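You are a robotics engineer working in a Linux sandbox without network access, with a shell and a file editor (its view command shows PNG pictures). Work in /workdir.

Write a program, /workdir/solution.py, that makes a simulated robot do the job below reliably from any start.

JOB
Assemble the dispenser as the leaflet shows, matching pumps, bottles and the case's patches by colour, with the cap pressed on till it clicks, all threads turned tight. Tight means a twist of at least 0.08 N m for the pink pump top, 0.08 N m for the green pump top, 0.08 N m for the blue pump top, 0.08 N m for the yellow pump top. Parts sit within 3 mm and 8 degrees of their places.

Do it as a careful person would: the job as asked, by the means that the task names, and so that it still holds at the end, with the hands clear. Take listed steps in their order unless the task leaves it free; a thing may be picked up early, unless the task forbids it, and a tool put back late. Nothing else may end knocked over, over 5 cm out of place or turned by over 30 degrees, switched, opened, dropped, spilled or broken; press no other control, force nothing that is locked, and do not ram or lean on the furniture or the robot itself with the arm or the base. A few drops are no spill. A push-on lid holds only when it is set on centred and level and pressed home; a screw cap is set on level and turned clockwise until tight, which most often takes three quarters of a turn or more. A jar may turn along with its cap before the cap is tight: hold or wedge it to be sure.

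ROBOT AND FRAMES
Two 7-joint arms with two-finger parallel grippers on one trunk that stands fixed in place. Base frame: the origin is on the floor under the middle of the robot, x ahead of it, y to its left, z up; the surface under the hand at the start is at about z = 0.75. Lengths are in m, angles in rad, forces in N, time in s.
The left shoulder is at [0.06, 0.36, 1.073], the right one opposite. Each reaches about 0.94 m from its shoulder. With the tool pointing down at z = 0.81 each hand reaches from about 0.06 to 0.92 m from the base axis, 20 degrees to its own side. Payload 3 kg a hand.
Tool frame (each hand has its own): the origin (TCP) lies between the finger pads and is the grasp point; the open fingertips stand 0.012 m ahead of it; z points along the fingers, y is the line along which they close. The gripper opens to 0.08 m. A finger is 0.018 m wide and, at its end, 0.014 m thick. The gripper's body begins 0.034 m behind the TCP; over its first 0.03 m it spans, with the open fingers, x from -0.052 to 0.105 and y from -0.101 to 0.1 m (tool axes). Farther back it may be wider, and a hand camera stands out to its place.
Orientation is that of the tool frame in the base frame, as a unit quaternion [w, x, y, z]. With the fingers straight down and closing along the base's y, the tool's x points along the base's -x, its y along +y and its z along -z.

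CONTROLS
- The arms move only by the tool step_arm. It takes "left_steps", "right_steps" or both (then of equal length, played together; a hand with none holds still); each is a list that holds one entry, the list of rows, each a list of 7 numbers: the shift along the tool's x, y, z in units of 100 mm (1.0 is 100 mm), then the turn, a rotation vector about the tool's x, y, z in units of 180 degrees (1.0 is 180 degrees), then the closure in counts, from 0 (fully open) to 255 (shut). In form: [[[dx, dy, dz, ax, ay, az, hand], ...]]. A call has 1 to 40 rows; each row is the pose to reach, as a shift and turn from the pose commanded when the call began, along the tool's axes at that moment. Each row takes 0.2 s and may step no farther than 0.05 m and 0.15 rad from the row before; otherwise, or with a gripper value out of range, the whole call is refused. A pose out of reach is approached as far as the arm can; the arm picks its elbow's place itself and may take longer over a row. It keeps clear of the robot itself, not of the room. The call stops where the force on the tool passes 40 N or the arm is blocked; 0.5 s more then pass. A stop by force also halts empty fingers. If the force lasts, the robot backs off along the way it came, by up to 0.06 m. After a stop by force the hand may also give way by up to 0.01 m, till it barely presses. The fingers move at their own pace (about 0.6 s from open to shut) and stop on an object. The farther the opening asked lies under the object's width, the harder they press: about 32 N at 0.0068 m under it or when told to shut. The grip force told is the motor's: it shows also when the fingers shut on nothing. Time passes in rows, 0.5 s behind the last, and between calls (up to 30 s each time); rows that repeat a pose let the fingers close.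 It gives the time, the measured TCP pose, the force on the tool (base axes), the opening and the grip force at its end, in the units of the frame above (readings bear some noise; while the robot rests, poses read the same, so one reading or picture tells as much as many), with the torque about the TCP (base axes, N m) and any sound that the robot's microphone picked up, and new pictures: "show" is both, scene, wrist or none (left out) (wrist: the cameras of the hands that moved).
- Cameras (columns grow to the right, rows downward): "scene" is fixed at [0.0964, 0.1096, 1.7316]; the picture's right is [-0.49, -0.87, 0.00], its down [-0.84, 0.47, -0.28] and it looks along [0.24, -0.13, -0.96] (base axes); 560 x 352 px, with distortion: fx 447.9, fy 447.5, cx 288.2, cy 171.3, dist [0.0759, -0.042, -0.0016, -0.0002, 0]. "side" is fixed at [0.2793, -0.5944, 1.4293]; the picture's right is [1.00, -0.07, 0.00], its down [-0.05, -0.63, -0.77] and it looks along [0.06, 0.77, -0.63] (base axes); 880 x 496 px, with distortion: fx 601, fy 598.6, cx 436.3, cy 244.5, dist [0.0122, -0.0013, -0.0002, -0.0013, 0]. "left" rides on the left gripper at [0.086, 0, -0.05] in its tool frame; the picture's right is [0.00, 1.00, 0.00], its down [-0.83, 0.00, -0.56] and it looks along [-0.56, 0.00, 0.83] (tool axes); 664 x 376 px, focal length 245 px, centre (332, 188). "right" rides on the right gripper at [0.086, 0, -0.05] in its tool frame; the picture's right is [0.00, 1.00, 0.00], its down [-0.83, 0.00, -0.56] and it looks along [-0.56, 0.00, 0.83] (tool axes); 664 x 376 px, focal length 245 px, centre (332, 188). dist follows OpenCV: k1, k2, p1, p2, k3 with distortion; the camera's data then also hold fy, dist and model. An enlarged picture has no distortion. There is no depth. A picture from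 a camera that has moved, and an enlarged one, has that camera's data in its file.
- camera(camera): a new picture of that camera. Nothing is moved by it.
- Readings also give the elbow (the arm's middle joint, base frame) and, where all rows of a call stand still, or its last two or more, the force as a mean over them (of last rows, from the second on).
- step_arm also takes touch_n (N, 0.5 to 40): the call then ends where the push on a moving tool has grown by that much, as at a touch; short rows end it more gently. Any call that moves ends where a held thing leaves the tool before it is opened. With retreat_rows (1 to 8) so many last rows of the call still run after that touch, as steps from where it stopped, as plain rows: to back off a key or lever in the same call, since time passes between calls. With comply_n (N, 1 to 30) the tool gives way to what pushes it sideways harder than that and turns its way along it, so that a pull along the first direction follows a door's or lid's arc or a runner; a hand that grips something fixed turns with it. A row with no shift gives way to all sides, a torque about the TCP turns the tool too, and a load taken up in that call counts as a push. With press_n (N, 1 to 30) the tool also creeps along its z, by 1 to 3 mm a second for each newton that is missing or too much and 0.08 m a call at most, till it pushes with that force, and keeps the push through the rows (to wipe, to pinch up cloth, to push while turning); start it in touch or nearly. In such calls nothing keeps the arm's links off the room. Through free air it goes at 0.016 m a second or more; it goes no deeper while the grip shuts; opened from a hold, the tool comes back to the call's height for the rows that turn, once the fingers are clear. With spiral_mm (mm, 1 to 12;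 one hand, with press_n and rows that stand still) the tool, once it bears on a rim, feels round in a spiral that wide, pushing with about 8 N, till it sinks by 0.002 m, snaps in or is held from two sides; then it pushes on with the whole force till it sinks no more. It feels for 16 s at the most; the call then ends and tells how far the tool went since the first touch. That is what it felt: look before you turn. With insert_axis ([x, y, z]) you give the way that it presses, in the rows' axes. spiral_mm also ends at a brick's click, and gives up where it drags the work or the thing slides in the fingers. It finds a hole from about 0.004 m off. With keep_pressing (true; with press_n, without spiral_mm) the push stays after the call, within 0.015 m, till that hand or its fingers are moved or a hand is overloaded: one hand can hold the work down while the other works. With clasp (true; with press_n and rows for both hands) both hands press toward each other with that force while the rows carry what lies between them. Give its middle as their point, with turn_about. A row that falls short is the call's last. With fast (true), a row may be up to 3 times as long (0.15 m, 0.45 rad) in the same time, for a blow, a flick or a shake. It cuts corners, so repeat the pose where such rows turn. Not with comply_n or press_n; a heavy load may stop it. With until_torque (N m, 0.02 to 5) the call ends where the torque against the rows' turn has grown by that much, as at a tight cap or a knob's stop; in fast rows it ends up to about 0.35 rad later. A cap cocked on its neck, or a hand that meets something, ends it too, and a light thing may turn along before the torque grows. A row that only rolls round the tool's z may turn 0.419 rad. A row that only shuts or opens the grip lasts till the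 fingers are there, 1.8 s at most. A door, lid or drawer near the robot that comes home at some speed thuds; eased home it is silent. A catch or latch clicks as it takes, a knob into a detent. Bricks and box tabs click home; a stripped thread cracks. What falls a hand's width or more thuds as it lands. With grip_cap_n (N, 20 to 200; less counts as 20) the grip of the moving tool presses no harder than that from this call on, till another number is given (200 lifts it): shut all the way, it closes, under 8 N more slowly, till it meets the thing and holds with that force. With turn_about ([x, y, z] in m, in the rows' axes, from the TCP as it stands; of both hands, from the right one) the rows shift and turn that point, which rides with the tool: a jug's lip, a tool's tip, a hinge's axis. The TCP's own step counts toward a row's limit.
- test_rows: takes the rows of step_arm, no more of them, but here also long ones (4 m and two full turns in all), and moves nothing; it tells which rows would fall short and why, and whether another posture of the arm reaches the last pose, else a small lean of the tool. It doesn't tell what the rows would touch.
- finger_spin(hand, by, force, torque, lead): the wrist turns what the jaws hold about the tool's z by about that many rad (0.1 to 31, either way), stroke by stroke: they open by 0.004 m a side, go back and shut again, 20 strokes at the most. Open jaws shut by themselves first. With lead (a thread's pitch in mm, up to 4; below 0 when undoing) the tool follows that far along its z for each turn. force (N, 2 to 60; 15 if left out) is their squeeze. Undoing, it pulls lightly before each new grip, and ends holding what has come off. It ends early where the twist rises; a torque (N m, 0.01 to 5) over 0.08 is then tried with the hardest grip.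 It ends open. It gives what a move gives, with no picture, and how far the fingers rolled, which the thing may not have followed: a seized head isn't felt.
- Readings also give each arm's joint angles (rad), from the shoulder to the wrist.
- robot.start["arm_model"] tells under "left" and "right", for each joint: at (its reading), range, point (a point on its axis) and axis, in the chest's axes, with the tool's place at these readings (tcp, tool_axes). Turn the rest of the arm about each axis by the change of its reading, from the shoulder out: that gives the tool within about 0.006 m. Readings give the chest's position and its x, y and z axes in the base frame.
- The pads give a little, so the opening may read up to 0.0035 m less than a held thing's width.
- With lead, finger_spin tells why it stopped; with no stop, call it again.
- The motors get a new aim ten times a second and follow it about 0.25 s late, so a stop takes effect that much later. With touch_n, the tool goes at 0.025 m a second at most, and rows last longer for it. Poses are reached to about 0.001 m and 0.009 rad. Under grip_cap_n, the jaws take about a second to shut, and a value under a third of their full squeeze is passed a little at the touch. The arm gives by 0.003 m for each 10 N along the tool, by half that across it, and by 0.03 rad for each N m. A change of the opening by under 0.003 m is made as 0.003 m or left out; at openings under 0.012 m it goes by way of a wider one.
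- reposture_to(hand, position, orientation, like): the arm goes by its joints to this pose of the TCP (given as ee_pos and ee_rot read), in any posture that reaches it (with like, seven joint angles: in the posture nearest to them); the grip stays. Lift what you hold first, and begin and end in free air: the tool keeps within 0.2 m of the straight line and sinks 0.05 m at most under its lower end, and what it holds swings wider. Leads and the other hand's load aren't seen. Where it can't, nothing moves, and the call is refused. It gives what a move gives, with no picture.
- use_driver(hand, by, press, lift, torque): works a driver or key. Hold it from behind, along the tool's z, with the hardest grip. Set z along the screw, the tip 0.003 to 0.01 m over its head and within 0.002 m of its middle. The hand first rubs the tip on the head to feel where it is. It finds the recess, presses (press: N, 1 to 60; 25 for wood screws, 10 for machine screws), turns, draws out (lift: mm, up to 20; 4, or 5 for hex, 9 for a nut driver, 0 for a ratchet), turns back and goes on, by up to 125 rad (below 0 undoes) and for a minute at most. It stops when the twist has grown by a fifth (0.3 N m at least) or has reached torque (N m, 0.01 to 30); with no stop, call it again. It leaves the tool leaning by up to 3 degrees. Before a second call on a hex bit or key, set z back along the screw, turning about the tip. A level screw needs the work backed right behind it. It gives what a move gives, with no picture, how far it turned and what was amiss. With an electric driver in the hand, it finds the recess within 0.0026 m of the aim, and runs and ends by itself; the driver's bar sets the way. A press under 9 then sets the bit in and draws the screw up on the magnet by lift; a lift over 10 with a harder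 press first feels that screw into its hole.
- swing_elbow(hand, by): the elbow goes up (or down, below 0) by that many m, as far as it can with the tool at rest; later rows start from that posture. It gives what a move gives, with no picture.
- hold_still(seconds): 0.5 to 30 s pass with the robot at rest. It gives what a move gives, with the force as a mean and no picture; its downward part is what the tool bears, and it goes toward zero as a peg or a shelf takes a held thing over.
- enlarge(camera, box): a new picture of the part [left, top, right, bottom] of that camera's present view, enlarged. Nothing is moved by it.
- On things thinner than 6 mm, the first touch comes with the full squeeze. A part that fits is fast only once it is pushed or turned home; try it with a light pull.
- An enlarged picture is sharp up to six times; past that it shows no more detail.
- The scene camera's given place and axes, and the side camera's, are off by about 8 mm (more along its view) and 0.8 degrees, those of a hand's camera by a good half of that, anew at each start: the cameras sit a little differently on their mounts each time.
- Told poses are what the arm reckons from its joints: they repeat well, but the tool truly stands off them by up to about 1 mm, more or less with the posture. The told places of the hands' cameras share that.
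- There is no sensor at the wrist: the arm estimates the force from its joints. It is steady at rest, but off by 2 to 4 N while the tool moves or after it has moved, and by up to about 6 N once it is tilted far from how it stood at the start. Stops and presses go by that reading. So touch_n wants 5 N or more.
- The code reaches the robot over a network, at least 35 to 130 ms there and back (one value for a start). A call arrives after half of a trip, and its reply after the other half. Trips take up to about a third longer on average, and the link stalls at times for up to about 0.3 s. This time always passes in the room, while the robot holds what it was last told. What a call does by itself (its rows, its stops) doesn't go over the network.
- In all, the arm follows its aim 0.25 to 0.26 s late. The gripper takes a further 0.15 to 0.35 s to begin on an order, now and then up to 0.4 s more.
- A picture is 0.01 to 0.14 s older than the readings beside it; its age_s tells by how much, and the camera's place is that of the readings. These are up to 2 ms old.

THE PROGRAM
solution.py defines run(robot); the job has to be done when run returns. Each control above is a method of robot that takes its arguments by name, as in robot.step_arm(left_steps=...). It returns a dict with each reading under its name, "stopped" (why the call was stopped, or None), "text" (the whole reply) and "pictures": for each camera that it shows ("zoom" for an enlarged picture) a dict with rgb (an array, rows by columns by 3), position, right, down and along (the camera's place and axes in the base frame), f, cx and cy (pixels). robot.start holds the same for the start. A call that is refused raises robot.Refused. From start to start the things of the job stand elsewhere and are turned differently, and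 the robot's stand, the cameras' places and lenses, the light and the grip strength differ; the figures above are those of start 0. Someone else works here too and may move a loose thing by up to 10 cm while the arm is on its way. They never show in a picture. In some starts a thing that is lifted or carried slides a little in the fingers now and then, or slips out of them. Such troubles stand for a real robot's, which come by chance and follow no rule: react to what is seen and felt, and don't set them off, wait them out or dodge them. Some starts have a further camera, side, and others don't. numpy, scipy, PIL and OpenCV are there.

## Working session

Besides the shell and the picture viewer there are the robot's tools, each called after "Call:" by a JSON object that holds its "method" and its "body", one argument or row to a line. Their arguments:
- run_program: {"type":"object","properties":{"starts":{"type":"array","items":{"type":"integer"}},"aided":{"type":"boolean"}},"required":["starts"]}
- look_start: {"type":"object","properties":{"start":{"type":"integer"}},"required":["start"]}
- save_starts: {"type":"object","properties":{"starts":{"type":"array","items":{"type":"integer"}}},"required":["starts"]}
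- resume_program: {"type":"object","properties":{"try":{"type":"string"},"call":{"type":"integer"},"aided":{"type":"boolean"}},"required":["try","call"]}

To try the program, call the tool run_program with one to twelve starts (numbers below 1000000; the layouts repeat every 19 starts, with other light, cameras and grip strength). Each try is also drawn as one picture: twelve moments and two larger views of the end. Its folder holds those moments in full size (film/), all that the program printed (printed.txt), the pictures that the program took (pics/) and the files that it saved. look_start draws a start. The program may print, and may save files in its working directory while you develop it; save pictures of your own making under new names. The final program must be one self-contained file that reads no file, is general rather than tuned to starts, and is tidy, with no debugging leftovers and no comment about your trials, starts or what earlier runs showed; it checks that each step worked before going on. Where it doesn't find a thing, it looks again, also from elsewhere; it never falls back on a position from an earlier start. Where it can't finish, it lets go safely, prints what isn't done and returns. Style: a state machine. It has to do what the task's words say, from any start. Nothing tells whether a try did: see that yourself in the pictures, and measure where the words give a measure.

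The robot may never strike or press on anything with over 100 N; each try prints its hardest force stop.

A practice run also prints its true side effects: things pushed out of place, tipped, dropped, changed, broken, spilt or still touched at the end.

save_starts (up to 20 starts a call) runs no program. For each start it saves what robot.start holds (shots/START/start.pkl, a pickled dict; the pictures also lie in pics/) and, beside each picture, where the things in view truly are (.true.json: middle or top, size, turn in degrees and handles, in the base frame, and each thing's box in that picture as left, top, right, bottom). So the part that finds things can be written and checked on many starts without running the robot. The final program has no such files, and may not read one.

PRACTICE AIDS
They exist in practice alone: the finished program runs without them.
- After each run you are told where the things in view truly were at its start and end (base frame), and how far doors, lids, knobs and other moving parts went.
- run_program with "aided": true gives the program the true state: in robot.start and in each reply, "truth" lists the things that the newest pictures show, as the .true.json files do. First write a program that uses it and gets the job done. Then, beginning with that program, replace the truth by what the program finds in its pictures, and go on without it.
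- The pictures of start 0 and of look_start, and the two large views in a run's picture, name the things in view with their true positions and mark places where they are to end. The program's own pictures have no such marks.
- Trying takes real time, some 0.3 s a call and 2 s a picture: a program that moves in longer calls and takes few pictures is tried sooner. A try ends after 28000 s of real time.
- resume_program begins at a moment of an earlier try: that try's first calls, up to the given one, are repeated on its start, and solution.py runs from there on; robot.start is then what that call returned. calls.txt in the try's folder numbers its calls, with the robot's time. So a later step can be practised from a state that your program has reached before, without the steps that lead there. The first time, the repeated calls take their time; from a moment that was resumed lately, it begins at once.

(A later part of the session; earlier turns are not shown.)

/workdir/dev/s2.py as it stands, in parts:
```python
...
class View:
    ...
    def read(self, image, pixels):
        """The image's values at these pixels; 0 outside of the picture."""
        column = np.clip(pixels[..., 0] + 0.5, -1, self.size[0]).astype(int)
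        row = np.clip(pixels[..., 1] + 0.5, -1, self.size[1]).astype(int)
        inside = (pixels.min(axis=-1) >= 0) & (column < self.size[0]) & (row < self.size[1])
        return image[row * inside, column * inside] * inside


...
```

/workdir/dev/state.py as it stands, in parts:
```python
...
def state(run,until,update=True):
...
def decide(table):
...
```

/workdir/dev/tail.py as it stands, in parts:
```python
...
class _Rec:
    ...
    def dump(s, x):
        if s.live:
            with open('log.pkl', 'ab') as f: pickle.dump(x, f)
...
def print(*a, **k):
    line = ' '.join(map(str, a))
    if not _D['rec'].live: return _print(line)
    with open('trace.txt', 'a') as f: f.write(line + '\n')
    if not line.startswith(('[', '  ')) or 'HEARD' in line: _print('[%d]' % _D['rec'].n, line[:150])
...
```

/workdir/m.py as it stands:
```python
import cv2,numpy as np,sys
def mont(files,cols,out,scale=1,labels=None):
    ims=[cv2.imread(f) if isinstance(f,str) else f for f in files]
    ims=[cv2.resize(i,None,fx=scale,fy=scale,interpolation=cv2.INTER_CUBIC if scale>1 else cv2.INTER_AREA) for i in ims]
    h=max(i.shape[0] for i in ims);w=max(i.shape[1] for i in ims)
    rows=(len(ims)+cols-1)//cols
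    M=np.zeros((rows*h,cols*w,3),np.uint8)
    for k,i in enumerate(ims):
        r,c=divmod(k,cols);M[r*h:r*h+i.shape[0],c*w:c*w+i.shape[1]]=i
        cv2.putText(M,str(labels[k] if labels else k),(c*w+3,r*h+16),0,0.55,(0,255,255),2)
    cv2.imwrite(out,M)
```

Call:
{"method": "run_program", "body": {
  "starts": [132,135,151,134,139,145,136,143],
  "aided": true
}}

```text
start 132: the program ran to its end; ended at 735 s after 380 calls; force stops 0; side effects: none; picture: runs/022_start132/film.png
truly, at the start (base frame, m): dispenser case middle [0.528, 0.118, 0.78], turned -93.0 degrees; pink travel bottle middle [0.523, 0.264, 0.806], turned -91.0 degrees; green travel bottle middle [0.526, 0.372, 0.806], turned -91.0 degrees; blue travel bottle middle [0.479, 0.125, 0.762], turned -15.0 degrees; yellow travel bottle middle [0.525, 0.318, 0.806], turned -91.0 degrees; pink pump top middle [0.507, -0.068, 0.819], turned -101.0 degrees; green pump top middle [0.487, -0.174, 0.819], turned -101.0 degrees; blue pump top middle [0.517, -0.015, 0.819], turned -101.0 degrees; yellow pump top middle [0.497, -0.121, 0.819], turned -101.0 degrees; dispenser cap middle [0.422, 0.219, 0.796], turned -124.0 degrees; hand soap pump middle [0.876, -0.086, 0.937], slid to -0.0 (shut 0.0, open 0.013); hand soap bottle collar middle [0.884, -0.093, 0.836], turned -132.0 degrees; pump rack middle [0.502, -0.095, 0.794], turned -101.0 degrees; hand soap bottle middle [0.884, -0.093, 0.828], turned -132.0 degrees; dispenser leaflet middle [0.701, 0.098, 0.883], turned -93.0 degrees; cooling lotion bottle middle [0.884, 0.0, 0.788], turned -82.0 degrees
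truly, at the end (base frame, m): dispenser case middle [0.529, 0.12, 0.78], turned -95.0 degrees; pink travel bottle middle [0.517, 0.134, 0.797], turned -95.0 degrees; green travel bottle middle [0.515, 0.108, 0.797], turned -95.0 degrees; blue travel bottle middle [0.54, 0.106, 0.797], turned -5.0 degrees; yellow travel bottle middle [0.542, 0.131, 0.797], turned -95.0 degrees; pink pump top middle [0.517, 0.134, 0.813], turned -90.0 degrees; green pump top middle [0.515, 0.108, 0.813], turned -90.0 degrees; blue pump top middle [0.54, 0.106, 0.813], turned -91.0 degrees; yellow pump top middle [0.542, 0.131, 0.813], turned -89.0 degrees; dispenser cap middle [0.529, 0.12, 0.835], turned -95.0 degrees; dispenser leaflet middle [0.701, 0.098, 0.883], turned -93.0 degrees; bottle board middle [0.484, 0.291, 0.763], turned -93.0 degrees; pump rack middle [0.502, -0.095, 0.794], turned -101.0 degrees; right desk drawer middle [0.54, 0.097, 0.649], slid to 0.0 (shut 0.0, open 0.35); hand soap pump middle [0.876, -0.086, 0.937], slid to -0.0 (shut 0.0, open 0.013); hand soap bottle collar middle [0.884, -0.093, 0.836], turned -132.0 degrees
truly, parts that move: hand soap pump slides from 0 (shut) to 13 (open) mm: -0 at the start, -0 to -0 on the way, -0 at the end; right desk drawer slides from 0 (shut) to 350 (open) mm: 0 at the start, 0 to 0 on the way, 0 at the end; laptop lid turns from 0 (shut) to 135 (open) degrees: -0 at the start, -0 to -0 on the way, -0 at the end
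[44] DROP blue bottle row 7 of 20
[46] Setback (move the blue bottle): the left arm was stopped: the held thing left the tool
[376]       HEARD snap call 376
[380] The dispenser is assembled.
[380] END calls 380 t=735 r=1206

start 135: the program ran to its end; ended at 879 s after 514 calls; force stops 0; side effects: none; picture: runs/022_start135/film.png
truly, at the start (base frame, m): dispenser case middle [0.436, 0.008, 0.78], turned -63.0 degrees; pink travel bottle middle [0.41, 0.154, 0.806], turned -98.0 degrees; green travel bottle middle [0.511, 0.255, 0.762], turned 176.0 degrees; blue travel bottle middle [0.372, 0.085, 0.806], turned -153.0 degrees; yellow travel bottle middle [0.417, 0.207, 0.806], turned -98.0 degrees; pink pump top middle [0.406, -0.152, 0.819], turned -84.0 degrees; green pump top middle [0.417, -0.26, 0.819], turned -84.0 degrees; blue pump top middle [0.401, -0.099, 0.819], turned -84.0 degrees; yellow pump top middle [0.412, -0.206, 0.819], turned -84.0 degrees; dispenser cap middle [0.313, 0.164, 0.796], turned 8.0 degrees; bottle board middle [0.374, 0.186, 0.763], turned -98.0 degrees; dispenser leaflet middle [0.6, 0.022, 0.883], turned -89.0 degrees; pump rack middle [0.409, -0.179, 0.794], turned -84.0 degrees; crumpled tissue middle [0.672, 0.319, 0.757], its own corners [[0.605, 0.332, 0.76], [0.658, 0.255, 0.758], [0.738, 0.299, 0.756], [0.703, 0.386, 0.755]], 74% lying open; hand soap pump middle [0.776, -0.186, 0.937], slid to -0.0 (shut 0.0, open 0.013); hand soap bottle collar middle [0.784, -0.193, 0.836], turned -132.0 degrees
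truly, at the end (base frame, m): dispenser case middle [0.437, 0.008, 0.78], turned -64.0 degrees; pink travel bottle middle [0.419, 0.014, 0.797], turned -64.0 degrees; green travel bottle middle [0.431, -0.01, 0.797], turned 26.0 degrees; blue travel bottle middle [0.454, 0.002, 0.797], turned -154.0 degrees; yellow travel bottle middle [0.47, 0.102, 0.762], turned 115.0 degrees; pink pump top middle [0.419, 0.014, 0.813], turned -64.0 degrees; green pump top middle [0.431, -0.01, 0.813], turned -54.0 degrees; blue pump top middle [0.454, 0.002, 0.813], turned -62.0 degrees; yellow pump top middle [0.47, 0.087, 0.762], turned -178.0 degrees; dispenser cap middle [0.437, 0.008, 0.835], turned 26.0 degrees; dispenser leaflet middle [0.6, 0.022, 0.883], turned -89.0 degrees; pump rack middle [0.41, -0.179, 0.794], turned -84.0 degrees; bottle board middle [0.374, 0.186, 0.763], turned -98.0 degrees
truly, parts that move: hand soap pump slides from 0 (shut) to 13 (open) mm: -0 at the start, -0 to -0 on the way, -0 at the end; right desk drawer slides from 0 (shut) to 350 (open) mm: 0 at the start, 0 to 0 on the way, 0 at the end; left desk drawer slides from 0 (shut) to 350 (open) mm: 0 at the start, 0 to 0 on the way, 0 at the end
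[87] DROP yellow bottle row 5 of 11
[88]       HEARD thud call 88
[89] Setback (move the yellow bottle to the case): the left arm was stopped: the held thing left the tool
[117] DROP blue bottle row 10 of 18
[119] Setback (move the blue bottle aside): the left arm was stopped: the held thing left the tool
[157] Setback (move the blue bottle aside): the blue bottle is not where it was
[174] Setback (move the yellow bottle to the case): there is no way to get at the yellow bottle
[191] Setback (move the yellow bottle to the case): there is no way to get at the yellow bottle
[208] Setback (move the yellow bottle to the case): there is no way to get at the yellow bottle
[228] SKIP move the yellow bottle to the case
[510]       HEARD snap call 510
[514] Not done: .
[514] END calls 514 t=879 r=1434

start 151: the program ran to its end; ended at 731 s after 378 calls; force stops 0; side effects: none; picture: runs/022_start151/film.png
truly, at the start (base frame, m): dispenser case middle [0.528, 0.118, 0.78], turned -93.0 degrees; pink travel bottle middle [0.523, 0.264, 0.806], turned -91.0 degrees; green travel bottle middle [0.526, 0.372, 0.806], turned -91.0 degrees; blue travel bottle middle [0.479, 0.125, 0.762], turned -15.0 degrees; yellow travel bottle middle [0.525, 0.318, 0.806], turned -91.0 degrees; pink pump top middle [0.507, -0.068, 0.819], turned -101.0 degrees; green pump top middle [0.487, -0.174, 0.819], turned -101.0 degrees; blue pump top middle [0.517, -0.015, 0.819], turned -101.0 degrees; yellow pump top middle [0.497, -0.121, 0.819], turned -101.0 degrees; dispenser cap middle [0.422, 0.22, 0.796], turned -124.0 degrees; bottle board middle [0.484, 0.292, 0.763], turned -91.0 degrees; pump rack middle [0.502, -0.095, 0.794], turned -101.0 degrees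; dispenser leaflet middle [0.701, 0.098, 0.883], turned -93.0 degrees; hand soap bottle middle [0.884, -0.093, 0.828], turned -132.0 degrees
truly, at the end (base frame, m): dispenser case middle [0.528, 0.117, 0.78], turned -92.0 degrees; pink travel bottle middle [0.515, 0.131, 0.797], turned -92.0 degrees; green travel bottle middle [0.515, 0.105, 0.797], turned -92.0 degrees; blue travel bottle middle [0.541, 0.104, 0.797], turned 178.0 degrees; yellow travel bottle middle [0.542, 0.13, 0.797], turned -92.0 degrees; pink pump top middle [0.515, 0.131, 0.813], turned -89.0 degrees; green pump top middle [0.515, 0.105, 0.813], turned -89.0 degrees; blue pump top middle [0.541, 0.104, 0.813], turned -89.0 degrees; yellow pump top middle [0.541, 0.13, 0.813], turned -88.0 degrees; dispenser cap middle [0.528, 0.117, 0.835], turned -92.0 degrees; dispenser leaflet middle [0.701, 0.098, 0.883], turned -93.0 degrees; bottle board middle [0.483, 0.292, 0.763], turned -92.0 degrees; pump rack middle [0.502, -0.095, 0.794], turned -101.0 degrees; right desk drawer middle [0.54, 0.097, 0.649], slid to 0.0 (shut 0.0, open 0.35); hand soap pump middle [0.876, -0.086, 0.937], slid to -0.0 (shut 0.0, open 0.013); hand soap bottle collar middle [0.884, -0.093, 0.836], turned -132.0 degrees
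truly, parts that move: hand soap pump slides from 0 (shut) to 13 (open) mm: -0 at the start, -0 to -0 on the way, -0 at the end; right desk drawer slides from 0 (shut) to 350 (open) mm: 0 at the start, 0 to 0 on the way, 0 at the end; laptop lid turns from 0 (shut) to 135 (open) degrees: -0 at the start, -0 to -0 on the way, -0 at the end
[102] DROP blue bottle row 15 of 20
[104] Setback (move the blue bottle): the left arm was stopped: the held thing left the tool
[374]       HEARD snap call 374
[378] The dispenser is assembled.
[378] END calls 378 t=730 r=1209

start 134: the program ran to its end; ended at 766 s after 413 calls; force stops 0; side effects: none; picture: runs/022_start134/film.png
truly, at the start (base frame, m): dispenser case middle [0.464, -0.026, 0.78], turned -87.0 degrees; pink travel bottle middle [0.512, 0.146, 0.806], turned 127.0 degrees; green travel bottle middle [0.472, 0.368, 0.762], turned 2.0 degrees; blue travel bottle middle [0.509, 0.076, 0.806], turned -152.0 degrees; yellow travel bottle middle [0.48, 0.207, 0.806], turned -90.0 degrees; pink pump top middle [0.489, -0.173, 0.819], turned -92.0 degrees; green pump top middle [0.486, -0.281, 0.819], turned -92.0 degrees; blue pump top middle [0.491, -0.119, 0.819], turned -92.0 degrees; yellow pump top middle [0.488, -0.227, 0.819], turned -92.0 degrees; dispenser cap middle [0.367, 0.214, 0.796], turned 76.0 degrees; dispenser leaflet middle [0.659, -0.109, 0.883], turned -90.0 degrees; pump rack middle [0.489, -0.2, 0.794], turned -92.0 degrees; hand soap pump middle [0.826, -0.186, 0.937], slid to -0.0 (shut 0.0, open 0.013); hand soap bottle collar middle [0.834, -0.193, 0.836], turned -132.0 degrees; bottle board middle [0.44, 0.18, 0.763], turned -90.0 degrees; crumpled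 tissue middle [0.722, 0.319, 0.757], its own corners [[0.655, 0.332, 0.76], [0.708, 0.255, 0.758], [0.788, 0.299, 0.756], [0.753, 0.386, 0.755]], 74% lying open
truly, at the end (base frame, m): dispenser case middle [0.464, -0.024, 0.78], turned -87.0 degrees; pink travel bottle middle [0.45, -0.012, 0.797], turned 3.0 degrees; green travel bottle middle [0.452, -0.038, 0.797], turned -87.0 degrees; blue travel bottle middle [0.477, -0.037, 0.797], turned -177.0 degrees; yellow travel bottle middle [0.476, -0.011, 0.797], turned -87.0 degrees; pink pump top middle [0.45, -0.012, 0.813], turned -85.0 degrees; green pump top middle [0.451, -0.038, 0.813], turned -84.0 degrees; blue pump top middle [0.477, -0.037, 0.813], turned -84.0 degrees; yellow pump top middle [0.476, -0.011, 0.813], turned -83.0 degrees; dispenser cap middle [0.464, -0.024, 0.835], turned 93.0 degrees; dispenser leaflet middle [0.659, -0.109, 0.883], turned -90.0 degrees; pump rack middle [0.489, -0.2, 0.794], turned -92.0 degrees; bottle board middle [0.44, 0.18, 0.763], turned -90.0 degrees; right desk drawer middle [0.49, -0.003, 0.649], slid to 0.0 (shut 0.0, open 0.35); hand soap pump middle [0.826, -0.186, 0.937], slid to -0.0 (shut 0.0, open 0.013); pointed cap middle [0.826, -0.065, 0.841], turned -90.0 degrees
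truly, parts that move: hand soap pump slides from 0 (shut) to 13 (open) mm: -0 at the start, -0 to -0 on the way, -0 at the end; right desk drawer slides from 0 (shut) to 350 (open) mm: 0 at the start, 0 to 0 on the way, 0 at the end; left desk drawer slides from 0 (shut) to 350 (open) mm: 0 at the start, 0 to 0 on the way, 0 at the end
[250] DROP green bottle row 5 of 36
[251]       HEARD thud call 251
[252] Setback (move the green bottle): the left arm was stopped: the held thing left the tool
[341] DROP green bottle row 4 of 13
[343] Setback (move the green bottle to the case): the left arm was stopped: the held thing left the tool
[409]       HEARD snap call 409
[413] The dispenser is assembled.
[413] END calls 413 t=766 r=1234

start 139: the program ran to its end; ended at 697 s after 369 calls; force stops 0; side effects: none; picture: runs/022_start139/film.png
truly, at the start (base frame, m): dispenser case middle [0.73, 0.0, 0.78], turned -116.0 degrees; pink travel bottle middle [0.723, 0.153, 0.806], turned -85.0 degrees; green travel bottle middle [0.668, 0.356, 0.762], turned 149.0 degrees; blue travel bottle middle [0.728, 0.099, 0.806], turned -85.0 degrees; yellow travel bottle middle [0.719, 0.206, 0.806], turned -85.0 degrees; pink pump top middle [0.716, -0.162, 0.819], turned -96.0 degrees; green pump top middle [0.705, -0.27, 0.819], turned -96.0 degrees; blue pump top middle [0.721, -0.109, 0.819], turned -96.0 degrees; yellow pump top middle [0.71, -0.216, 0.819], turned -96.0 degrees; dispenser cap middle [0.66, 0.138, 0.796], turned 114.0 degrees; bottle board middle [0.681, 0.176, 0.763], turned -85.0 degrees; pump rack middle [0.713, -0.189, 0.794], turned -96.0 degrees; dispenser leaflet middle [0.912, 0.0, 0.883], turned -90.0 degrees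; crumpled tissue middle [0.972, 0.319, 0.757], its own corners [[0.905, 0.332, 0.76], [0.958, 0.254, 0.758], [1.038, 0.299, 0.756], [1.003, 0.386, 0.755]], 74% lying open
truly, at the end (base frame, m): dispenser case middle [0.734, 0.001, 0.78], turned -116.0 degrees; pink travel bottle middle [0.728, 0.018, 0.797], turned -26.0 degrees; green travel bottle middle [0.717, -0.005, 0.797], turned -26.0 degrees; blue travel bottle middle [0.74, -0.017, 0.797], turned 64.0 degrees; yellow travel bottle middle [0.751, 0.007, 0.797], turned 64.0 degrees; pink pump top middle [0.727, 0.018, 0.813], turned -122.0 degrees; green pump top middle [0.717, -0.005, 0.813], turned -106.0 degrees; blue pump top middle [0.74, -0.017, 0.813], turned -119.0 degrees; yellow pump top middle [0.751, 0.008, 0.813], turned 156.0 degrees; dispenser cap middle [0.734, 0.001, 0.835], turned 64.0 degrees; dispenser leaflet middle [0.912, 0.0, 0.883], turned -90.0 degrees; pump rack middle [0.713, -0.19, 0.794], turned -96.0 degrees; bottle board middle [0.679, 0.175, 0.763], turned -85.0 degrees; right desk drawer middle [0.74, -0.003, 0.649], slid to 0.0 (shut 0.0, open 0.35); pointed cap middle [1.076, -0.065, 0.841], turned -90.0 degrees; hand soap pump middle [1.076, -0.186, 0.937], slid to -0.0 (shut 0.0, open 0.013)
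truly, parts that move: right desk drawer slides from 0 (shut) to 350 (open) mm: 0 at the start, 0 to 0 on the way, 0 at the end; hand soap pump slides from 0 (shut) to 13 (open) mm: -0 at the start, -0 to -0 on the way, -0 at the end; left desk drawer slides from 0 (shut) to 350 (open) mm: 0 at the start, 0 to 0 on the way, 0 at the end
[65] DROP yellow bottle row 5 of 22
[67] Setback (move the yellow bottle to the case): the left arm was stopped: the held thing left the tool
[365]       HEARD snap call 365
[369] The dispenser is assembled.
[369] END calls 369 t=697 r=1168

start 145: the program ran to its end; ended at 946 s after 560 calls; force stops 0; side effects: none; picture: runs/022_start145/film.png
truly, at the start (base frame, m): dispenser case middle [0.545, 0.078, 0.78], turned -90.0 degrees; pink travel bottle middle [0.517, 0.229, 0.806], turned -96.0 degrees; green travel bottle middle [0.602, 0.41, 0.762], turned -27.0 degrees; blue travel bottle middle [0.511, 0.175, 0.806], turned -96.0 degrees; yellow travel bottle middle [0.523, 0.282, 0.806], turned -96.0 degrees; pink pump top middle [0.493, -0.073, 0.819], turned -101.0 degrees; green pump top middle [0.473, -0.179, 0.819], turned -101.0 degrees; blue pump top middle [0.503, -0.02, 0.819], turned -101.0 degrees; yellow pump top middle [0.483, -0.126, 0.819], turned -101.0 degrees; dispenser cap middle [0.426, 0.372, 0.793], turned 146.0 degrees; pump rack middle [0.489, -0.099, 0.794], turned -101.0 degrees; dispenser leaflet middle [0.689, -0.006, 0.883], turned -91.0 degrees; bottle board middle [0.48, 0.26, 0.763], turned -96.0 degrees; crumpled tissue middle [0.772, 0.419, 0.757], its own corners [[0.705, 0.432, 0.76], [0.758, 0.355, 0.758], [0.838, 0.399, 0.756], [0.803, 0.486, 0.755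]], 74% lying open; hand soap pump middle [0.876, -0.086, 0.937], slid to -0.0 (shut 0.0, open 0.013); hair tie middle [0.835, 0.515, 0.752]
truly, at the end (base frame, m): dispenser case middle [0.548, 0.081, 0.78], turned -92.0 degrees; pink travel bottle middle [0.536, 0.094, 0.797], turned -92.0 degrees; green travel bottle middle [0.535, 0.069, 0.797], turned 178.0 degrees; blue travel bottle middle [0.561, 0.068, 0.797], turned -92.0 degrees; yellow travel bottle middle [0.562, 0.093, 0.797], turned 178.0 degrees; pink pump top middle [0.535, 0.094, 0.813], turned -88.0 degrees; green pump top middle [0.534, 0.069, 0.813], turned -87.0 degrees; blue pump top middle [0.561, 0.068, 0.813], turned -87.0 degrees; yellow pump top middle [0.562, 0.093, 0.813], turned -177.0 degrees; dispenser cap middle [0.548, 0.081, 0.835], turned 178.0 degrees; dispenser leaflet middle [0.689, -0.006, 0.883], turned -91.0 degrees; pump rack middle [0.489, -0.099, 0.794], turned -101.0 degrees; bottle board middle [0.48, 0.26, 0.763], turned -98.0 degrees; right desk drawer middle [0.54, 0.097, 0.649], slid to 0.0 (shut 0.0, open 0.35); hand soap pump middle [0.876, -0.086, 0.937], slid to -0.0 (shut 0.0, open 0.013); hand soap bottle collar middle [0.884, -0.093, 0.836], turned -132.0 degrees
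truly, parts that move: hand soap pump slides from 0 (shut) to 13 (open) mm: -0 at the start, -0 to -0 on the way, -0 at the end; right desk drawer slides from 0 (shut) to 350 (open) mm: 0 at the start, 0 to 0 on the way, 0 at the end
[67] DROP yellow bottle row 8 of 10
[69] Setback (move the yellow bottle to the case): the left arm was stopped: the held thing left the tool
[141] Setback (move the yellow bottle to the case): the fingers missed the yellow bottle
[192] Setback (move the yellow bottle to the case): the fingers missed the yellow bottle
[323] DROP blue bottle row 6 of 8
[325] Setback (move the blue bottle to the case): the left arm was stopped: the held thing left the tool
[556]       HEARD snap call 556
[560] The dispenser is assembled.
[560] END calls 560 t=946 r=1409

start 136: the program ran to its end; ended at 784 s after 448 calls; force stops 0; side effects: none; picture: runs/022_start136/film.png
truly, at the start (base frame, m): dispenser case middle [0.489, -0.058, 0.78], turned -107.0 degrees; pink travel bottle middle [0.495, 0.086, 0.806], turned -89.0 degrees; green travel bottle middle [0.426, 0.285, 0.762], turned 135.0 degrees; blue travel bottle middle [0.496, 0.032, 0.806], turned -89.0 degrees; yellow travel bottle middle [0.494, 0.14, 0.806], turned -89.0 degrees; pink pump top middle [0.436, -0.207, 0.819], turned -87.0 degrees; green pump top middle [0.441, -0.315, 0.819], turned -87.0 degrees; blue pump top middle [0.434, -0.153, 0.819], turned -87.0 degrees; yellow pump top middle [0.439, -0.261, 0.819], turned -87.0 degrees; dispenser cap middle [0.404, 0.085, 0.796], turned -13.0 degrees; pump rack middle [0.438, -0.234, 0.794], turned -87.0 degrees; crumpled tissue middle [0.722, 0.269, 0.757], its own corners [[0.655, 0.282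, 0.76], [0.708, 0.205, 0.758], [0.788, 0.249, 0.756], [0.753, 0.336, 0.755]], 74% lying open; dispenser leaflet middle [0.654, -0.062, 0.883], turned -91.0 degrees; bottle board middle [0.454, 0.112, 0.763], turned -89.0 degrees; leather pouch middle [0.853, 0.048, 0.789]; USB plug middle [0.866, 0.196, 0.758], turned 82.0 degrees
truly, at the end (base frame, m): dispenser case middle [0.487, -0.056, 0.78], turned -107.0 degrees; pink travel bottle middle [0.478, -0.04, 0.797], turned -17.0 degrees; green travel bottle middle [0.471, -0.065, 0.797], turned -17.0 degrees; blue travel bottle middle [0.496, -0.073, 0.797], turned -17.0 degrees; yellow travel bottle middle [0.522, -0.129, 0.765], turned -35.0 degrees; pink pump top middle [0.478, -0.04, 0.813], turned -106.0 degrees; green pump top middle [0.47, -0.065, 0.813], turned -100.0 degrees; blue pump top middle [0.496, -0.073, 0.813], turned -107.0 degrees; yellow pump top middle [0.513, -0.141, 0.766], turned -155.0 degrees; dispenser cap middle [0.487, -0.056, 0.835], turned -17.0 degrees; dispenser leaflet middle [0.654, -0.062, 0.883], turned -91.0 degrees; pump rack middle [0.438, -0.234, 0.794], turned -87.0 degrees; bottle board middle [0.453, 0.112, 0.763], turned -89.0 degrees; hand soap pump middle [0.826, -0.236, 0.937], slid to -0.0 (shut 0.0, open 0.013)
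truly, parts that move: hand soap pump slides from 0 (shut) to 13 (open) mm: -0 at the start, -0 to -0 on the way, -0 at the end; right desk drawer slides from 0 (shut) to 350 (open) mm: 0 at the start, 0 to 0 on the way, 0 at the end; laptop lid turns from 0 (shut) to 135 (open) degrees: -0 at the start, -0 to -0 on the way, -0 at the end
[70] DROP yellow bottle row 12 of 15
[71]       HEARD thud call 71
[72] Setback (move the yellow bottle to the case): the left arm was stopped: the held thing left the tool
[92] Setback (move the yellow bottle to the case): there is no way to get at the yellow bottle
[111] Setback (move the yellow bottle to the case): there is no way to get at the yellow bottle
[128] Setback (move the yellow bottle to the case): there is no way to get at the yellow bottle
[145] SKIP move the yellow bottle to the case
[297] DROP green bottle row 18 of 37
[298]       HEARD thud call 298
[299] Setback (move the green bottle): the left arm was stopped: the held thing left the tool
[444]       HEARD snap call 444
[448] Not done: .
[448] END calls 448 t=784 r=1276

start 143: the program ran to its end; ended at 755 s after 420 calls; force stops 0; side effects: none; picture: runs/022_start143/film.png
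truly, at the start (base frame, m): dispenser case middle [0.402, -0.04, 0.78], turned -110.0 degrees; pink travel bottle middle [0.381, 0.124, 0.806], turned -82.0 degrees; green travel bottle middle [0.457, 0.271, 0.762], turned 126.0 degrees; blue travel bottle middle [0.389, 0.071, 0.806], turned -82.0 degrees; yellow travel bottle middle [0.373, 0.178, 0.806], turned -82.0 degrees; pink pump top middle [0.376, -0.211, 0.819], turned -87.0 degrees; green pump top middle [0.38, -0.319, 0.819], turned -87.0 degrees; blue pump top middle [0.373, -0.157, 0.819], turned -87.0 degrees; yellow pump top middle [0.378, -0.265, 0.819], turned -87.0 degrees; dispenser cap middle [0.273, 0.073, 0.796], turned 98.0 degrees; hand soap pump middle [0.726, -0.236, 0.937], slid to -0.0 (shut 0.0, open 0.013); hand soap bottle collar middle [0.734, -0.243, 0.836], turned -132.0 degrees; pump rack middle [0.377, -0.238, 0.794], turned -87.0 degrees; hand soap bottle middle [0.734, -0.243, 0.828], turned -132.0 degrees; crumpled tissue middle [0.622, 0.269, 0.757], its own corners [[0.555, 0.282, 0.76], [0.608, 0.205, 0.758], [0.688, 0.249, 0.756], [0.653, 0.336, 0.755]], 74% lying open; round cap middle [0.733, -0.149, 0.829], turned -82.0 degrees
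truly, at the end (base frame, m): dispenser case middle [0.4, -0.039, 0.78], turned -116.0 degrees; pink travel bottle middle [0.394, -0.022, 0.797], turned -26.0 degrees; green travel bottle middle [0.383, -0.045, 0.797], turned -26.0 degrees; blue travel bottle middle [0.406, -0.057, 0.797], turned -26.0 degrees; yellow travel bottle middle [0.418, -0.034, 0.797], turned 64.0 degrees; pink pump top middle [0.394, -0.022, 0.813], turned -114.0 degrees; green pump top middle [0.382, -0.045, 0.813], turned -115.0 degrees; blue pump top middle [0.406, -0.057, 0.813], turned -113.0 degrees; yellow pump top middle [0.417, -0.034, 0.813], turned -16.0 degrees; dispenser cap middle [0.4, -0.039, 0.835], turned 64.0 degrees; dispenser leaflet middle [0.556, -0.041, 0.883], turned -91.0 degrees; pump rack middle [0.377, -0.238, 0.794], turned -88.0 degrees; bottle board middle [0.338, 0.145, 0.763], turned -82.0 degrees; right desk drawer middle [0.39, -0.053, 0.649], slid to 0.0 (shut 0.0, open 0.35); hand soap pump middle [0.726, -0.236, 0.937], slid to -0.0 (shut 0.0, open 0.013); hand soap bottle collar middle [0.734, -0.243, 0.836], turned -132.0 degrees
truly, parts that move: hand soap pump slides from 0 (shut) to 13 (open) mm: -0 at the start, -0 to -0 on the way, -0 at the end; lamp neck turns from -25 (shut) to 20 (open) degrees: 0 at the start, 0 to 0 on the way, 0 at the end; sprayer button slides from 0 (shut) to 4 (open) mm: -0 at the start, -0 to -0 on the way, -0 at the end; right desk drawer slides from 0 (shut) to 350 (open) mm: 0 at the start, 0 to 0 on the way, 0 at the end; left desk drawer slides from 0 (shut) to 350 (open) mm: 0 at the start, 0 to 0 on the way, 0 at the end
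[69] DROP yellow bottle row 2 of 14
[71] Setback (move the yellow bottle to the case): the left arm was stopped: the held thing left the tool
[266] DROP green bottle row 6 of 37
[267]       HEARD thud call 267
[268] Setback (move the green bottle): the left arm was stopped: the held thing left the tool
[381] Setback (move the green bottle to the case): there is no way to get at the green bottle
[416]       HEARD snap call 416
[420] The dispenser is assembled.
[420] END calls 420 t=754 r=1262
```

```bash
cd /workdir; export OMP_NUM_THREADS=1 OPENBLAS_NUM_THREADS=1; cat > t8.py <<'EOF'
import sys
exec(open('/workdir/dev/state.py').read())
for a in sys.argv[1:]:
    run,until=a.split(':'); t,V,truth=state(run,int(until)); pickle.dump(t,open(f'/tmp/tab_{run}_{until}.pkl','wb')); print(a,flush=True); decide(t)
EOF
(python3 t8.py 022_start135:174 022_start135:107 022_start145:88 > o1.txt 2>&1 &); (python3 t8.py 022_start136:92 022_start143:381 > o2.txt 2>&1 &); cat dev/s1.py
```

```text
"""Assemble the four-bottle pump dispenser.

For each colour, in the leaflet's order, the pump is screwed into its bottle while a
socket of the board holds the bottle, and the bottle is lowered into the case's cell
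behind the patches of that colour.  The cap is pressed on last.

The things are found with the hand cameras, by fitting their known shapes to the
pictures.  The job itself is the state machine `Job` at the end of the file.
"""
import copy
import functools
import itertools
from collections import Counter, namedtuple

import cv2
import numpy as np
from scipy.optimize import least_squares
from scipy.spatial import ConvexHull
from scipy.spatial.transform import Rotation

MM = 0.001
DEG = np.pi / 180
X, Y, Z = np.eye(3)
QUARTERS = np.arange(4) * 90 * DEG
TABLE = 0.75
COLOURS = ("yellow", "blue", "pink", "green")       # in the leaflet's order


# ---------------------------------------------------------------------------- geometry

def turn(vector):
    return Rotation.from_rotvec(vector).as_matrix()


def turn_vector(matrix):
    return Rotation.from_matrix(matrix).as_rotvec()


def unit(vector):
    return vector / np.maximum(np.linalg.norm(vector, axis=-1, keepdims=True), 1e-12)


def wrap(angle, period=2 * np.pi):
    return (angle + period / 2) % period - period / 2


def heading(vector):
    return np.arctan2(vector[1], vector[0])


def ramp(value, low, high):
    return np.clip((value - low) / (high - low), 0, 1)


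class Pose:
    """A place and an orientation."""

    def __init__(self, pos=(0, 0, 0), rot=None):
        self.pos = np.array(pos, float)
        self.rot = np.eye(3) if rot is None else rot

    def __matmul__(self, other):
        return Pose(self.apply(other.pos), self.rot @ other.rot)

    def inverse(self):
        return Pose(-self.pos @ self.rot, self.rot.T)

    def apply(self, points):
        return np.asarray(points) @ self.rot.T + self.pos

    def shifted(self, shift):
        return Pose(self.pos + shift, self.rot)

    def turned(self, vector, about):
        rot = turn(vector)
        return Pose(about + rot @ (self.pos - about), rot @ self.rot)

    @property
    def axis(self):
        return self.rot[:, 2]

    @property
    def tilt(self):
        return np.arccos(np.clip(self.rot[2, 2], -1, 1))

    @property
    def yaw(self):
        return np.arctan2(self.rot[1, 0] - self.rot[0, 1], self.rot[0, 0] + self.rot[1, 1])


def upright(pos, yaw=0.0):
    return Pose(pos, turn(Z * yaw))


def spun(pose, angle):
    """The pose turned about its own long axis."""
    return pose @ upright((0, 0, 0), angle)


def lying(direction):
    """The orientation of a thing that lies flat with its top toward that heading."""
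    return turn(Z * direction) @ turn(Y * 90 * DEG)


def levelled(pose, step):
    """The same lying pose, rolled about its long axis by whole steps till its x points down."""
    return spun(pose, step * round(heading(-pose.rot[2]) / step))


def pointing_down(yaw=0.0, pitch=0.0):
    """A tool orientation.  At yaw 0 the camera is on the -x side; pitch raises it."""
    return turn(Z * yaw) @ np.diag([-1.0, 1.0, -1.0]) @ turn(Y * pitch)


# ------------------------------------------------------------------------------ shapes
# Sizes are given in mm.  The z of each shape is its long axis, and its front faces -x.

def ring(radius, z):
    angles = np.arange(24) * 15 * DEG
    return np.c_[radius * np.cos(angles), radius * np.sin(angles), np.full(24, z)] * MM


def square(half, z, corner):
    """A square with rounded corners."""
    points = []
    for k, (i, j) in enumerate([(1, 1), (-1, 1), (-1, -1), (1, -1)]):
        for angle in (90 * k + np.array([0, 45, 90])) * DEG:
            points.append([i * (half - corner) + corner * np.cos(angle),
                           j * (half - corner) + corner * np.sin(angle), z])
    return np.array(points) * MM


def block(xs, ys, zs):
    return np.array(list(itertools.product(xs, ys, zs))) * MM


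def rectangle(xs, ys, zs):
    """Corners in their order round a rectangle; one of the three holds a single value."""
    return block(xs, ys, zs)[[0, 1, 3, 2]]


class Solid:
    """A convex piece of a thing.  Its outline is looked for in the given material."""

    def __init__(self, material, *point_sets):
        self.material = material
        self.points = np.vstack(point_sets)
        self.planes = np.unique(ConvexHull(self.points).equations.round(7), axis=0)

    def crossings(self, eye, points):
        """For each sight line and each face: at what share of its length it meets the face's plane, and how fast."""
        rate = (points - eye) @ self.planes[:, :3].T + 1e-12
        return -(self.planes[:, :3] @ eye + self.planes[:, 3]) / rate, rate

    def hides(self, eye, points, reach=1.0):
        """Which sight lines from the eye pass through this piece before `reach` of their length."""
        crossing, rate = self.crossings(eye, points)
        enters = np.where(rate < 0, crossing, 0).max(axis=1)
        leaves = np.where(rate > 0, crossing, reach).min(axis=1)
        return enters < np.minimum(leaves, reach)

    def glares(self, eye, points, directions):
        """Which points of the outline border a face that is seen so flat that it mirrors its background."""
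        inward = unit(np.cross(directions, points - eye))
        inward *= np.sign((inward * (self.points.mean(axis=0) - points)).sum(axis=1, keepdims=True))
        crossing, rate = self.crossings(eye, points + inward * 0.8 * MM)
        face = np.where(rate < 0, crossing, 0).argmax(axis=1)
        return -rate[np.arange(len(points)), face] < 0.17 * np.linalg.norm(points - eye, axis=1)


class Mark:
    """A closed line on a face.  Inside it there is more (sign 1) or less (-1) of the material."""

    def __init__(self, material, points, normal=Z, sign=1):
        self.material, self.points, self.normal, self.sign = material, points, normal, sign


class Shape:
    """Solids and marks to fit, and spots (material, weight, points, normal) to search by."""

    def __init__(self, solids, marks=(), spots=()):
        self.solids, self.marks, self.spots = list(solids), list(marks), list(spots)
        self.points = np.vstack([solid.points for solid in self.solids])
        self.middle = (self.points.min(axis=0) + self.points.max(axis=0)) / 2
        self.radius = np.linalg.norm(self.points - self.middle, axis=1).max()

    def resting(self, spot, rot):
        """The pose in which it is turned so, with its middle over the spot and its lowest point level with it."""
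        return Pose(spot - rot @ self.middle * [1, 1, 0] - Z * (self.points @ rot[2]).min(), rot)


BOTTLE_HALF = 11.4 * MM
BOTTLE_HEIGHT = 89 * MM
PUMP_LOOSE = 82 * MM            # collar's lower edge over the bottle's foot, just set on
PUMP_TIGHT = 78 * MM            # the same, screwed home
PUMP_TUBE = 70 * MM             # from the collar's lower edge to the tube's end
COLLAR_RADIUS = 9.7 * MM
THREAD_PITCH = 2.5 * MM
THREAD_TURN = 541 * DEG         # from setting on to tight
CASE_RIM = 60 * MM
CASE_DIVIDER = 56 * MM
CASE_FLOOR = 2 * MM
CELL_OFFSET = 12.7 * MM
CELLS = {"yellow": (1, 1), "blue": (1, -1), "pink": (-1, 1), "green": (-1, -1)}
CAP_HEIGHT = 69 * MM
CAP_SEAT = 50 * MM              # cap's lower edge over the case's foot when it is home
BOARD_TOP = 12 * MM
SOCKET_TOP = 26 * MM
SOCKETS = [np.array([40, y, 12]) * MM for y in (-81, -27, 27, 81)]
RACK_TOP = 88 * MM


def bottle_body(colour, *shoulder):
    return Solid(colour, square(8.3, 0, 1.2), square(11.4, 2.8, 1.2), square(11.4, 73.6, 1.2),
                 square(10.5, 76.3, 1.2), ring(*shoulder))


def pump_solids(colour, z=0):
    return [Solid(colour, ring(9.1, z), ring(9.7, z + 0.6), ring(9.7, z + 13.6), ring(8.7, z + 14.6)),
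            Solid(None, ring(3.5, z + 14), ring(3.5, z + 21)),
            Solid(colour, ring(7.1, z + 20.7), ring(7.1, z + 32), ring(6, z + 33.1))]


def bottle_shape(colour):
    return Shape([bottle_body(colour, 7.5, 80.3), Solid(colour, ring(7.5, 78), ring(7.5, 89))],
                 [Mark("light", ring(5.4, 89), sign=-1)],
                 [(colour, 1, block([0], [0], range(8, 89, 13)), None),
                  (colour, 1, block((-7, 7), (-7, 7), (20, 45, 70)), None),
                  (colour, -0.4, block((-20, 20), (-20, 20), (20, 45, 70)), None),
                  (colour, -1, block([0], [0], (-14, 104)), None)])


def pump_shape(colour):
    tube = [Solid("plain", ring(4.3, 0), ring(4.3, -10), ring(1.6, -16)),
            Solid("plain", ring(1.6, -15), ring(1.6, -70))]
    return Shape(pump_solids(colour) + tube, [],
                 [(colour, 2, block([0], [0], (4, 10, 24, 30)), None),
                  (colour, 1, block((-5, 5), (-5, 5), [8]), None),
                  (colour, -0.5, block((-15, 15), (-15, 15), (8, 26)), None),
                  (colour, -1, block([0], [0], (-25, 48)), None)])


def dispenser_shape(colour, collar_height):
    """A bottle with its pump on."""
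    return Shape([bottle_body(colour, 9, 78.2)] + pump_solids(colour, collar_height / MM), [],
                 [(colour, 1, block([0], [0], (8, 22, 36, 50, 64, 76, 86, 105)), None),
                  (colour, 1, block((-7, 7), (-7, 7), (20, 45, 70)), None),
                  (colour, -0.4, block((-20, 20), (-20, 20), (20, 50, 90)), None),
                  (colour, -1, block([0], [0], (-14, 126)), None)])


def case_shape():
    marks = [Mark("light", square(26.6, 60, 5)), Mark("light", square(25, 60, 4), sign=-1),
             Mark("light", rectangle((-21, 21), (-0.9, 0.9), [56])),
             Mark("light", rectangle((-0.9, 0.9), (-21, 21), [56]))]
    spots = []
    for colour, (i, j) in CELLS.items():
        for normal, order in ((i * X, [0, 1, 2]), (j * Y, [1, 0, 2])):
            out, side = (i, j) if order[0] == 0 else (j, i)
            patch = rectangle([29.2 * out], (3.6 * side, 19.4 * side), (12.8, 44.4))
            marks.append(Mark(colour, patch[:, order], normal))
            inside = block([29.2 * out], (8 * side, 15 * side), (19, 29, 39))
            around = block([29.2 * out], [11.6 * side], (5, 53))
            spots += [(colour, 1, inside[:, order], normal), (colour, -1, around[:, order], normal)]
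    return Shape([Solid(None, square(28.6, 0, 6), square(28.6, 50, 6)),
                  Solid(None, square(26.1, 50, 5), square(26.1, 55.5, 5))], marks, spots)


def cap_shape():
    return Shape([Solid("plain", square(28.9, 0, 4.5), square(28.9, 69, 4.5))],
                 [Mark("plain", square(28.9, 69, 4.5))])


def board_shape():
    solids = [Solid("wood", block((-80, 80), (-110, 110), (0, 12)))]
    marks = []
    for socket in SOCKETS:
        middle = socket * [1, 1, 0]
        solids.append(Solid(None, square(15.3, 12, 4) + middle, square(15.3, 25.7, 4) + middle))
        marks += [Mark("plain", square(15.5, 26, 4) + middle),
                  Mark("light", square(12.6, 25.8, 2) + middle, sign=-1)]
    around = np.vstack([block((-92, 92), (-90, -30, 30, 90), [6]),
                        block((-60, 0, 60), (-122, 122), [6])])
    return Shape(solids, marks, [("wood", 1, block((-70, -25, 25, 70), range(-100, 101, 50), [12]), None),
                                 ("wood", -1, around, None)])


def rack_shape():
    around = np.vstack([block((-64, 64), (-90, -30, 30, 90), [5]), block((-30, 30), (-130, 130), [5]),
                        block([0], (-130, 130), [88])])
    return Shape([Solid("wood", block((-50, 50), (-115, 115), (0, 10))),
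                  Solid("wood", block((-20, 20), (-108, 108), (82, 88))),
                  Solid("wood", block((-20, 20), (-108, -102), (10, 82))),
                  Solid("wood", block((-20, 20), (102, 108), (10, 82)))], [],
                 [("wood", 1, block((-40, 40), range(-105, 106, 70), [10]), None),
                  ("wood", 1, block((-12, 12), (-100, -54, 0, 54, 100), [88]), None),
                  ("wood", -1, around, None)])


def finger_blocks(opening):
    """The fingers at that opening, in the tool frame."""
    pieces = [((-9, 9), (0, 14), (-9, 11)), ((-10, 10), (6, 20), (-18, -9)),
              ((-11, 11), (12, 27), (-36, -18))]
    return [block(xs, side * (np.array(ys) + opening / 2 / MM), zs)
            for side in (-1, 1) for xs, ys, zs in pieces]


def surface_points(corners, spacing):
    """Points all over the faces of a block."""
    low, high = corners.min(axis=0), corners.max(axis=0)
    counts = np.ceil((high - low) / spacing).astype(int) + 1
    points = np.array(list(itertools.product(*map(np.linspace, low, high, counts))))
    return points[((points == low) | (points == high)).any(axis=1)]


@functools.lru_cache(maxsize=None)
def finger_points(opening):
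    return np.vstack([surface_points(corners, 4 * MM) for corners in finger_blocks(opening)])


HAND_POINTS = np.vstack([surface_points(block(xs, ys, zs), spacing * MM) for xs, ys, zs, spacing in [
    ((-24, 24), (-101, 101), (-60, -35), 10), ((-32, 32), (-104, 104), (-110, -60), 20),
    ((-52, -20), (-30, 30), (-85, -45), 12), ((66, 105), (-20, 20), (-75, -34), 10),
    ((20, 90), (-20, 20), (-110, -60), 20), ((-55, 55), (-55, 55), (-270, -110), 30)]])


class Thing:
    """A thing on the table.  Its pose is None while it is not known."""

    def __init__(self, name, shape, least_quality=0.5, colour=None):
        self.name, self.shape, self.least_quality, self.colour = name, shape, least_quality, colour
        self.host, self.place, self.handled = None, None, False

    @property
    def held(self):
        return self.host is not None and not isinstance(self.host, Thing)

    def put(self, place, host=None):
        """Note its place: in the base frame, or in a host (a thing or a hand) that it goes along with."""
        self.host, self.place = host, place

    @property
    def pose(self):
        if self.host is None:
            return self.place
        return None if self.host.pose is None else self.host.pose @ self.place

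    @property
    def middle(self):
        return self.pose.apply(self.shape.middle)

    @property
    def points(self):
        return self.pose.apply(self.shape.points)

    @property
    def pieces(self):
        return [self.pose.apply(solid.points) for solid in self.shape.solids]

    def parts(self, material, eye):
        """Its pieces of that material, and its marks of it that face the eye."""
        pose = self.pose
        marks = [mark for mark in self.shape.marks if (pose.inverse().apply(eye) - mark.points[0]) @ mark.normal > 0]
        return [pose.apply(part.points) for part in self.shape.solids + marks if part.material == material]

    @property
    def stands(self):
        return self.pose.tilt < 25 * DEG
```

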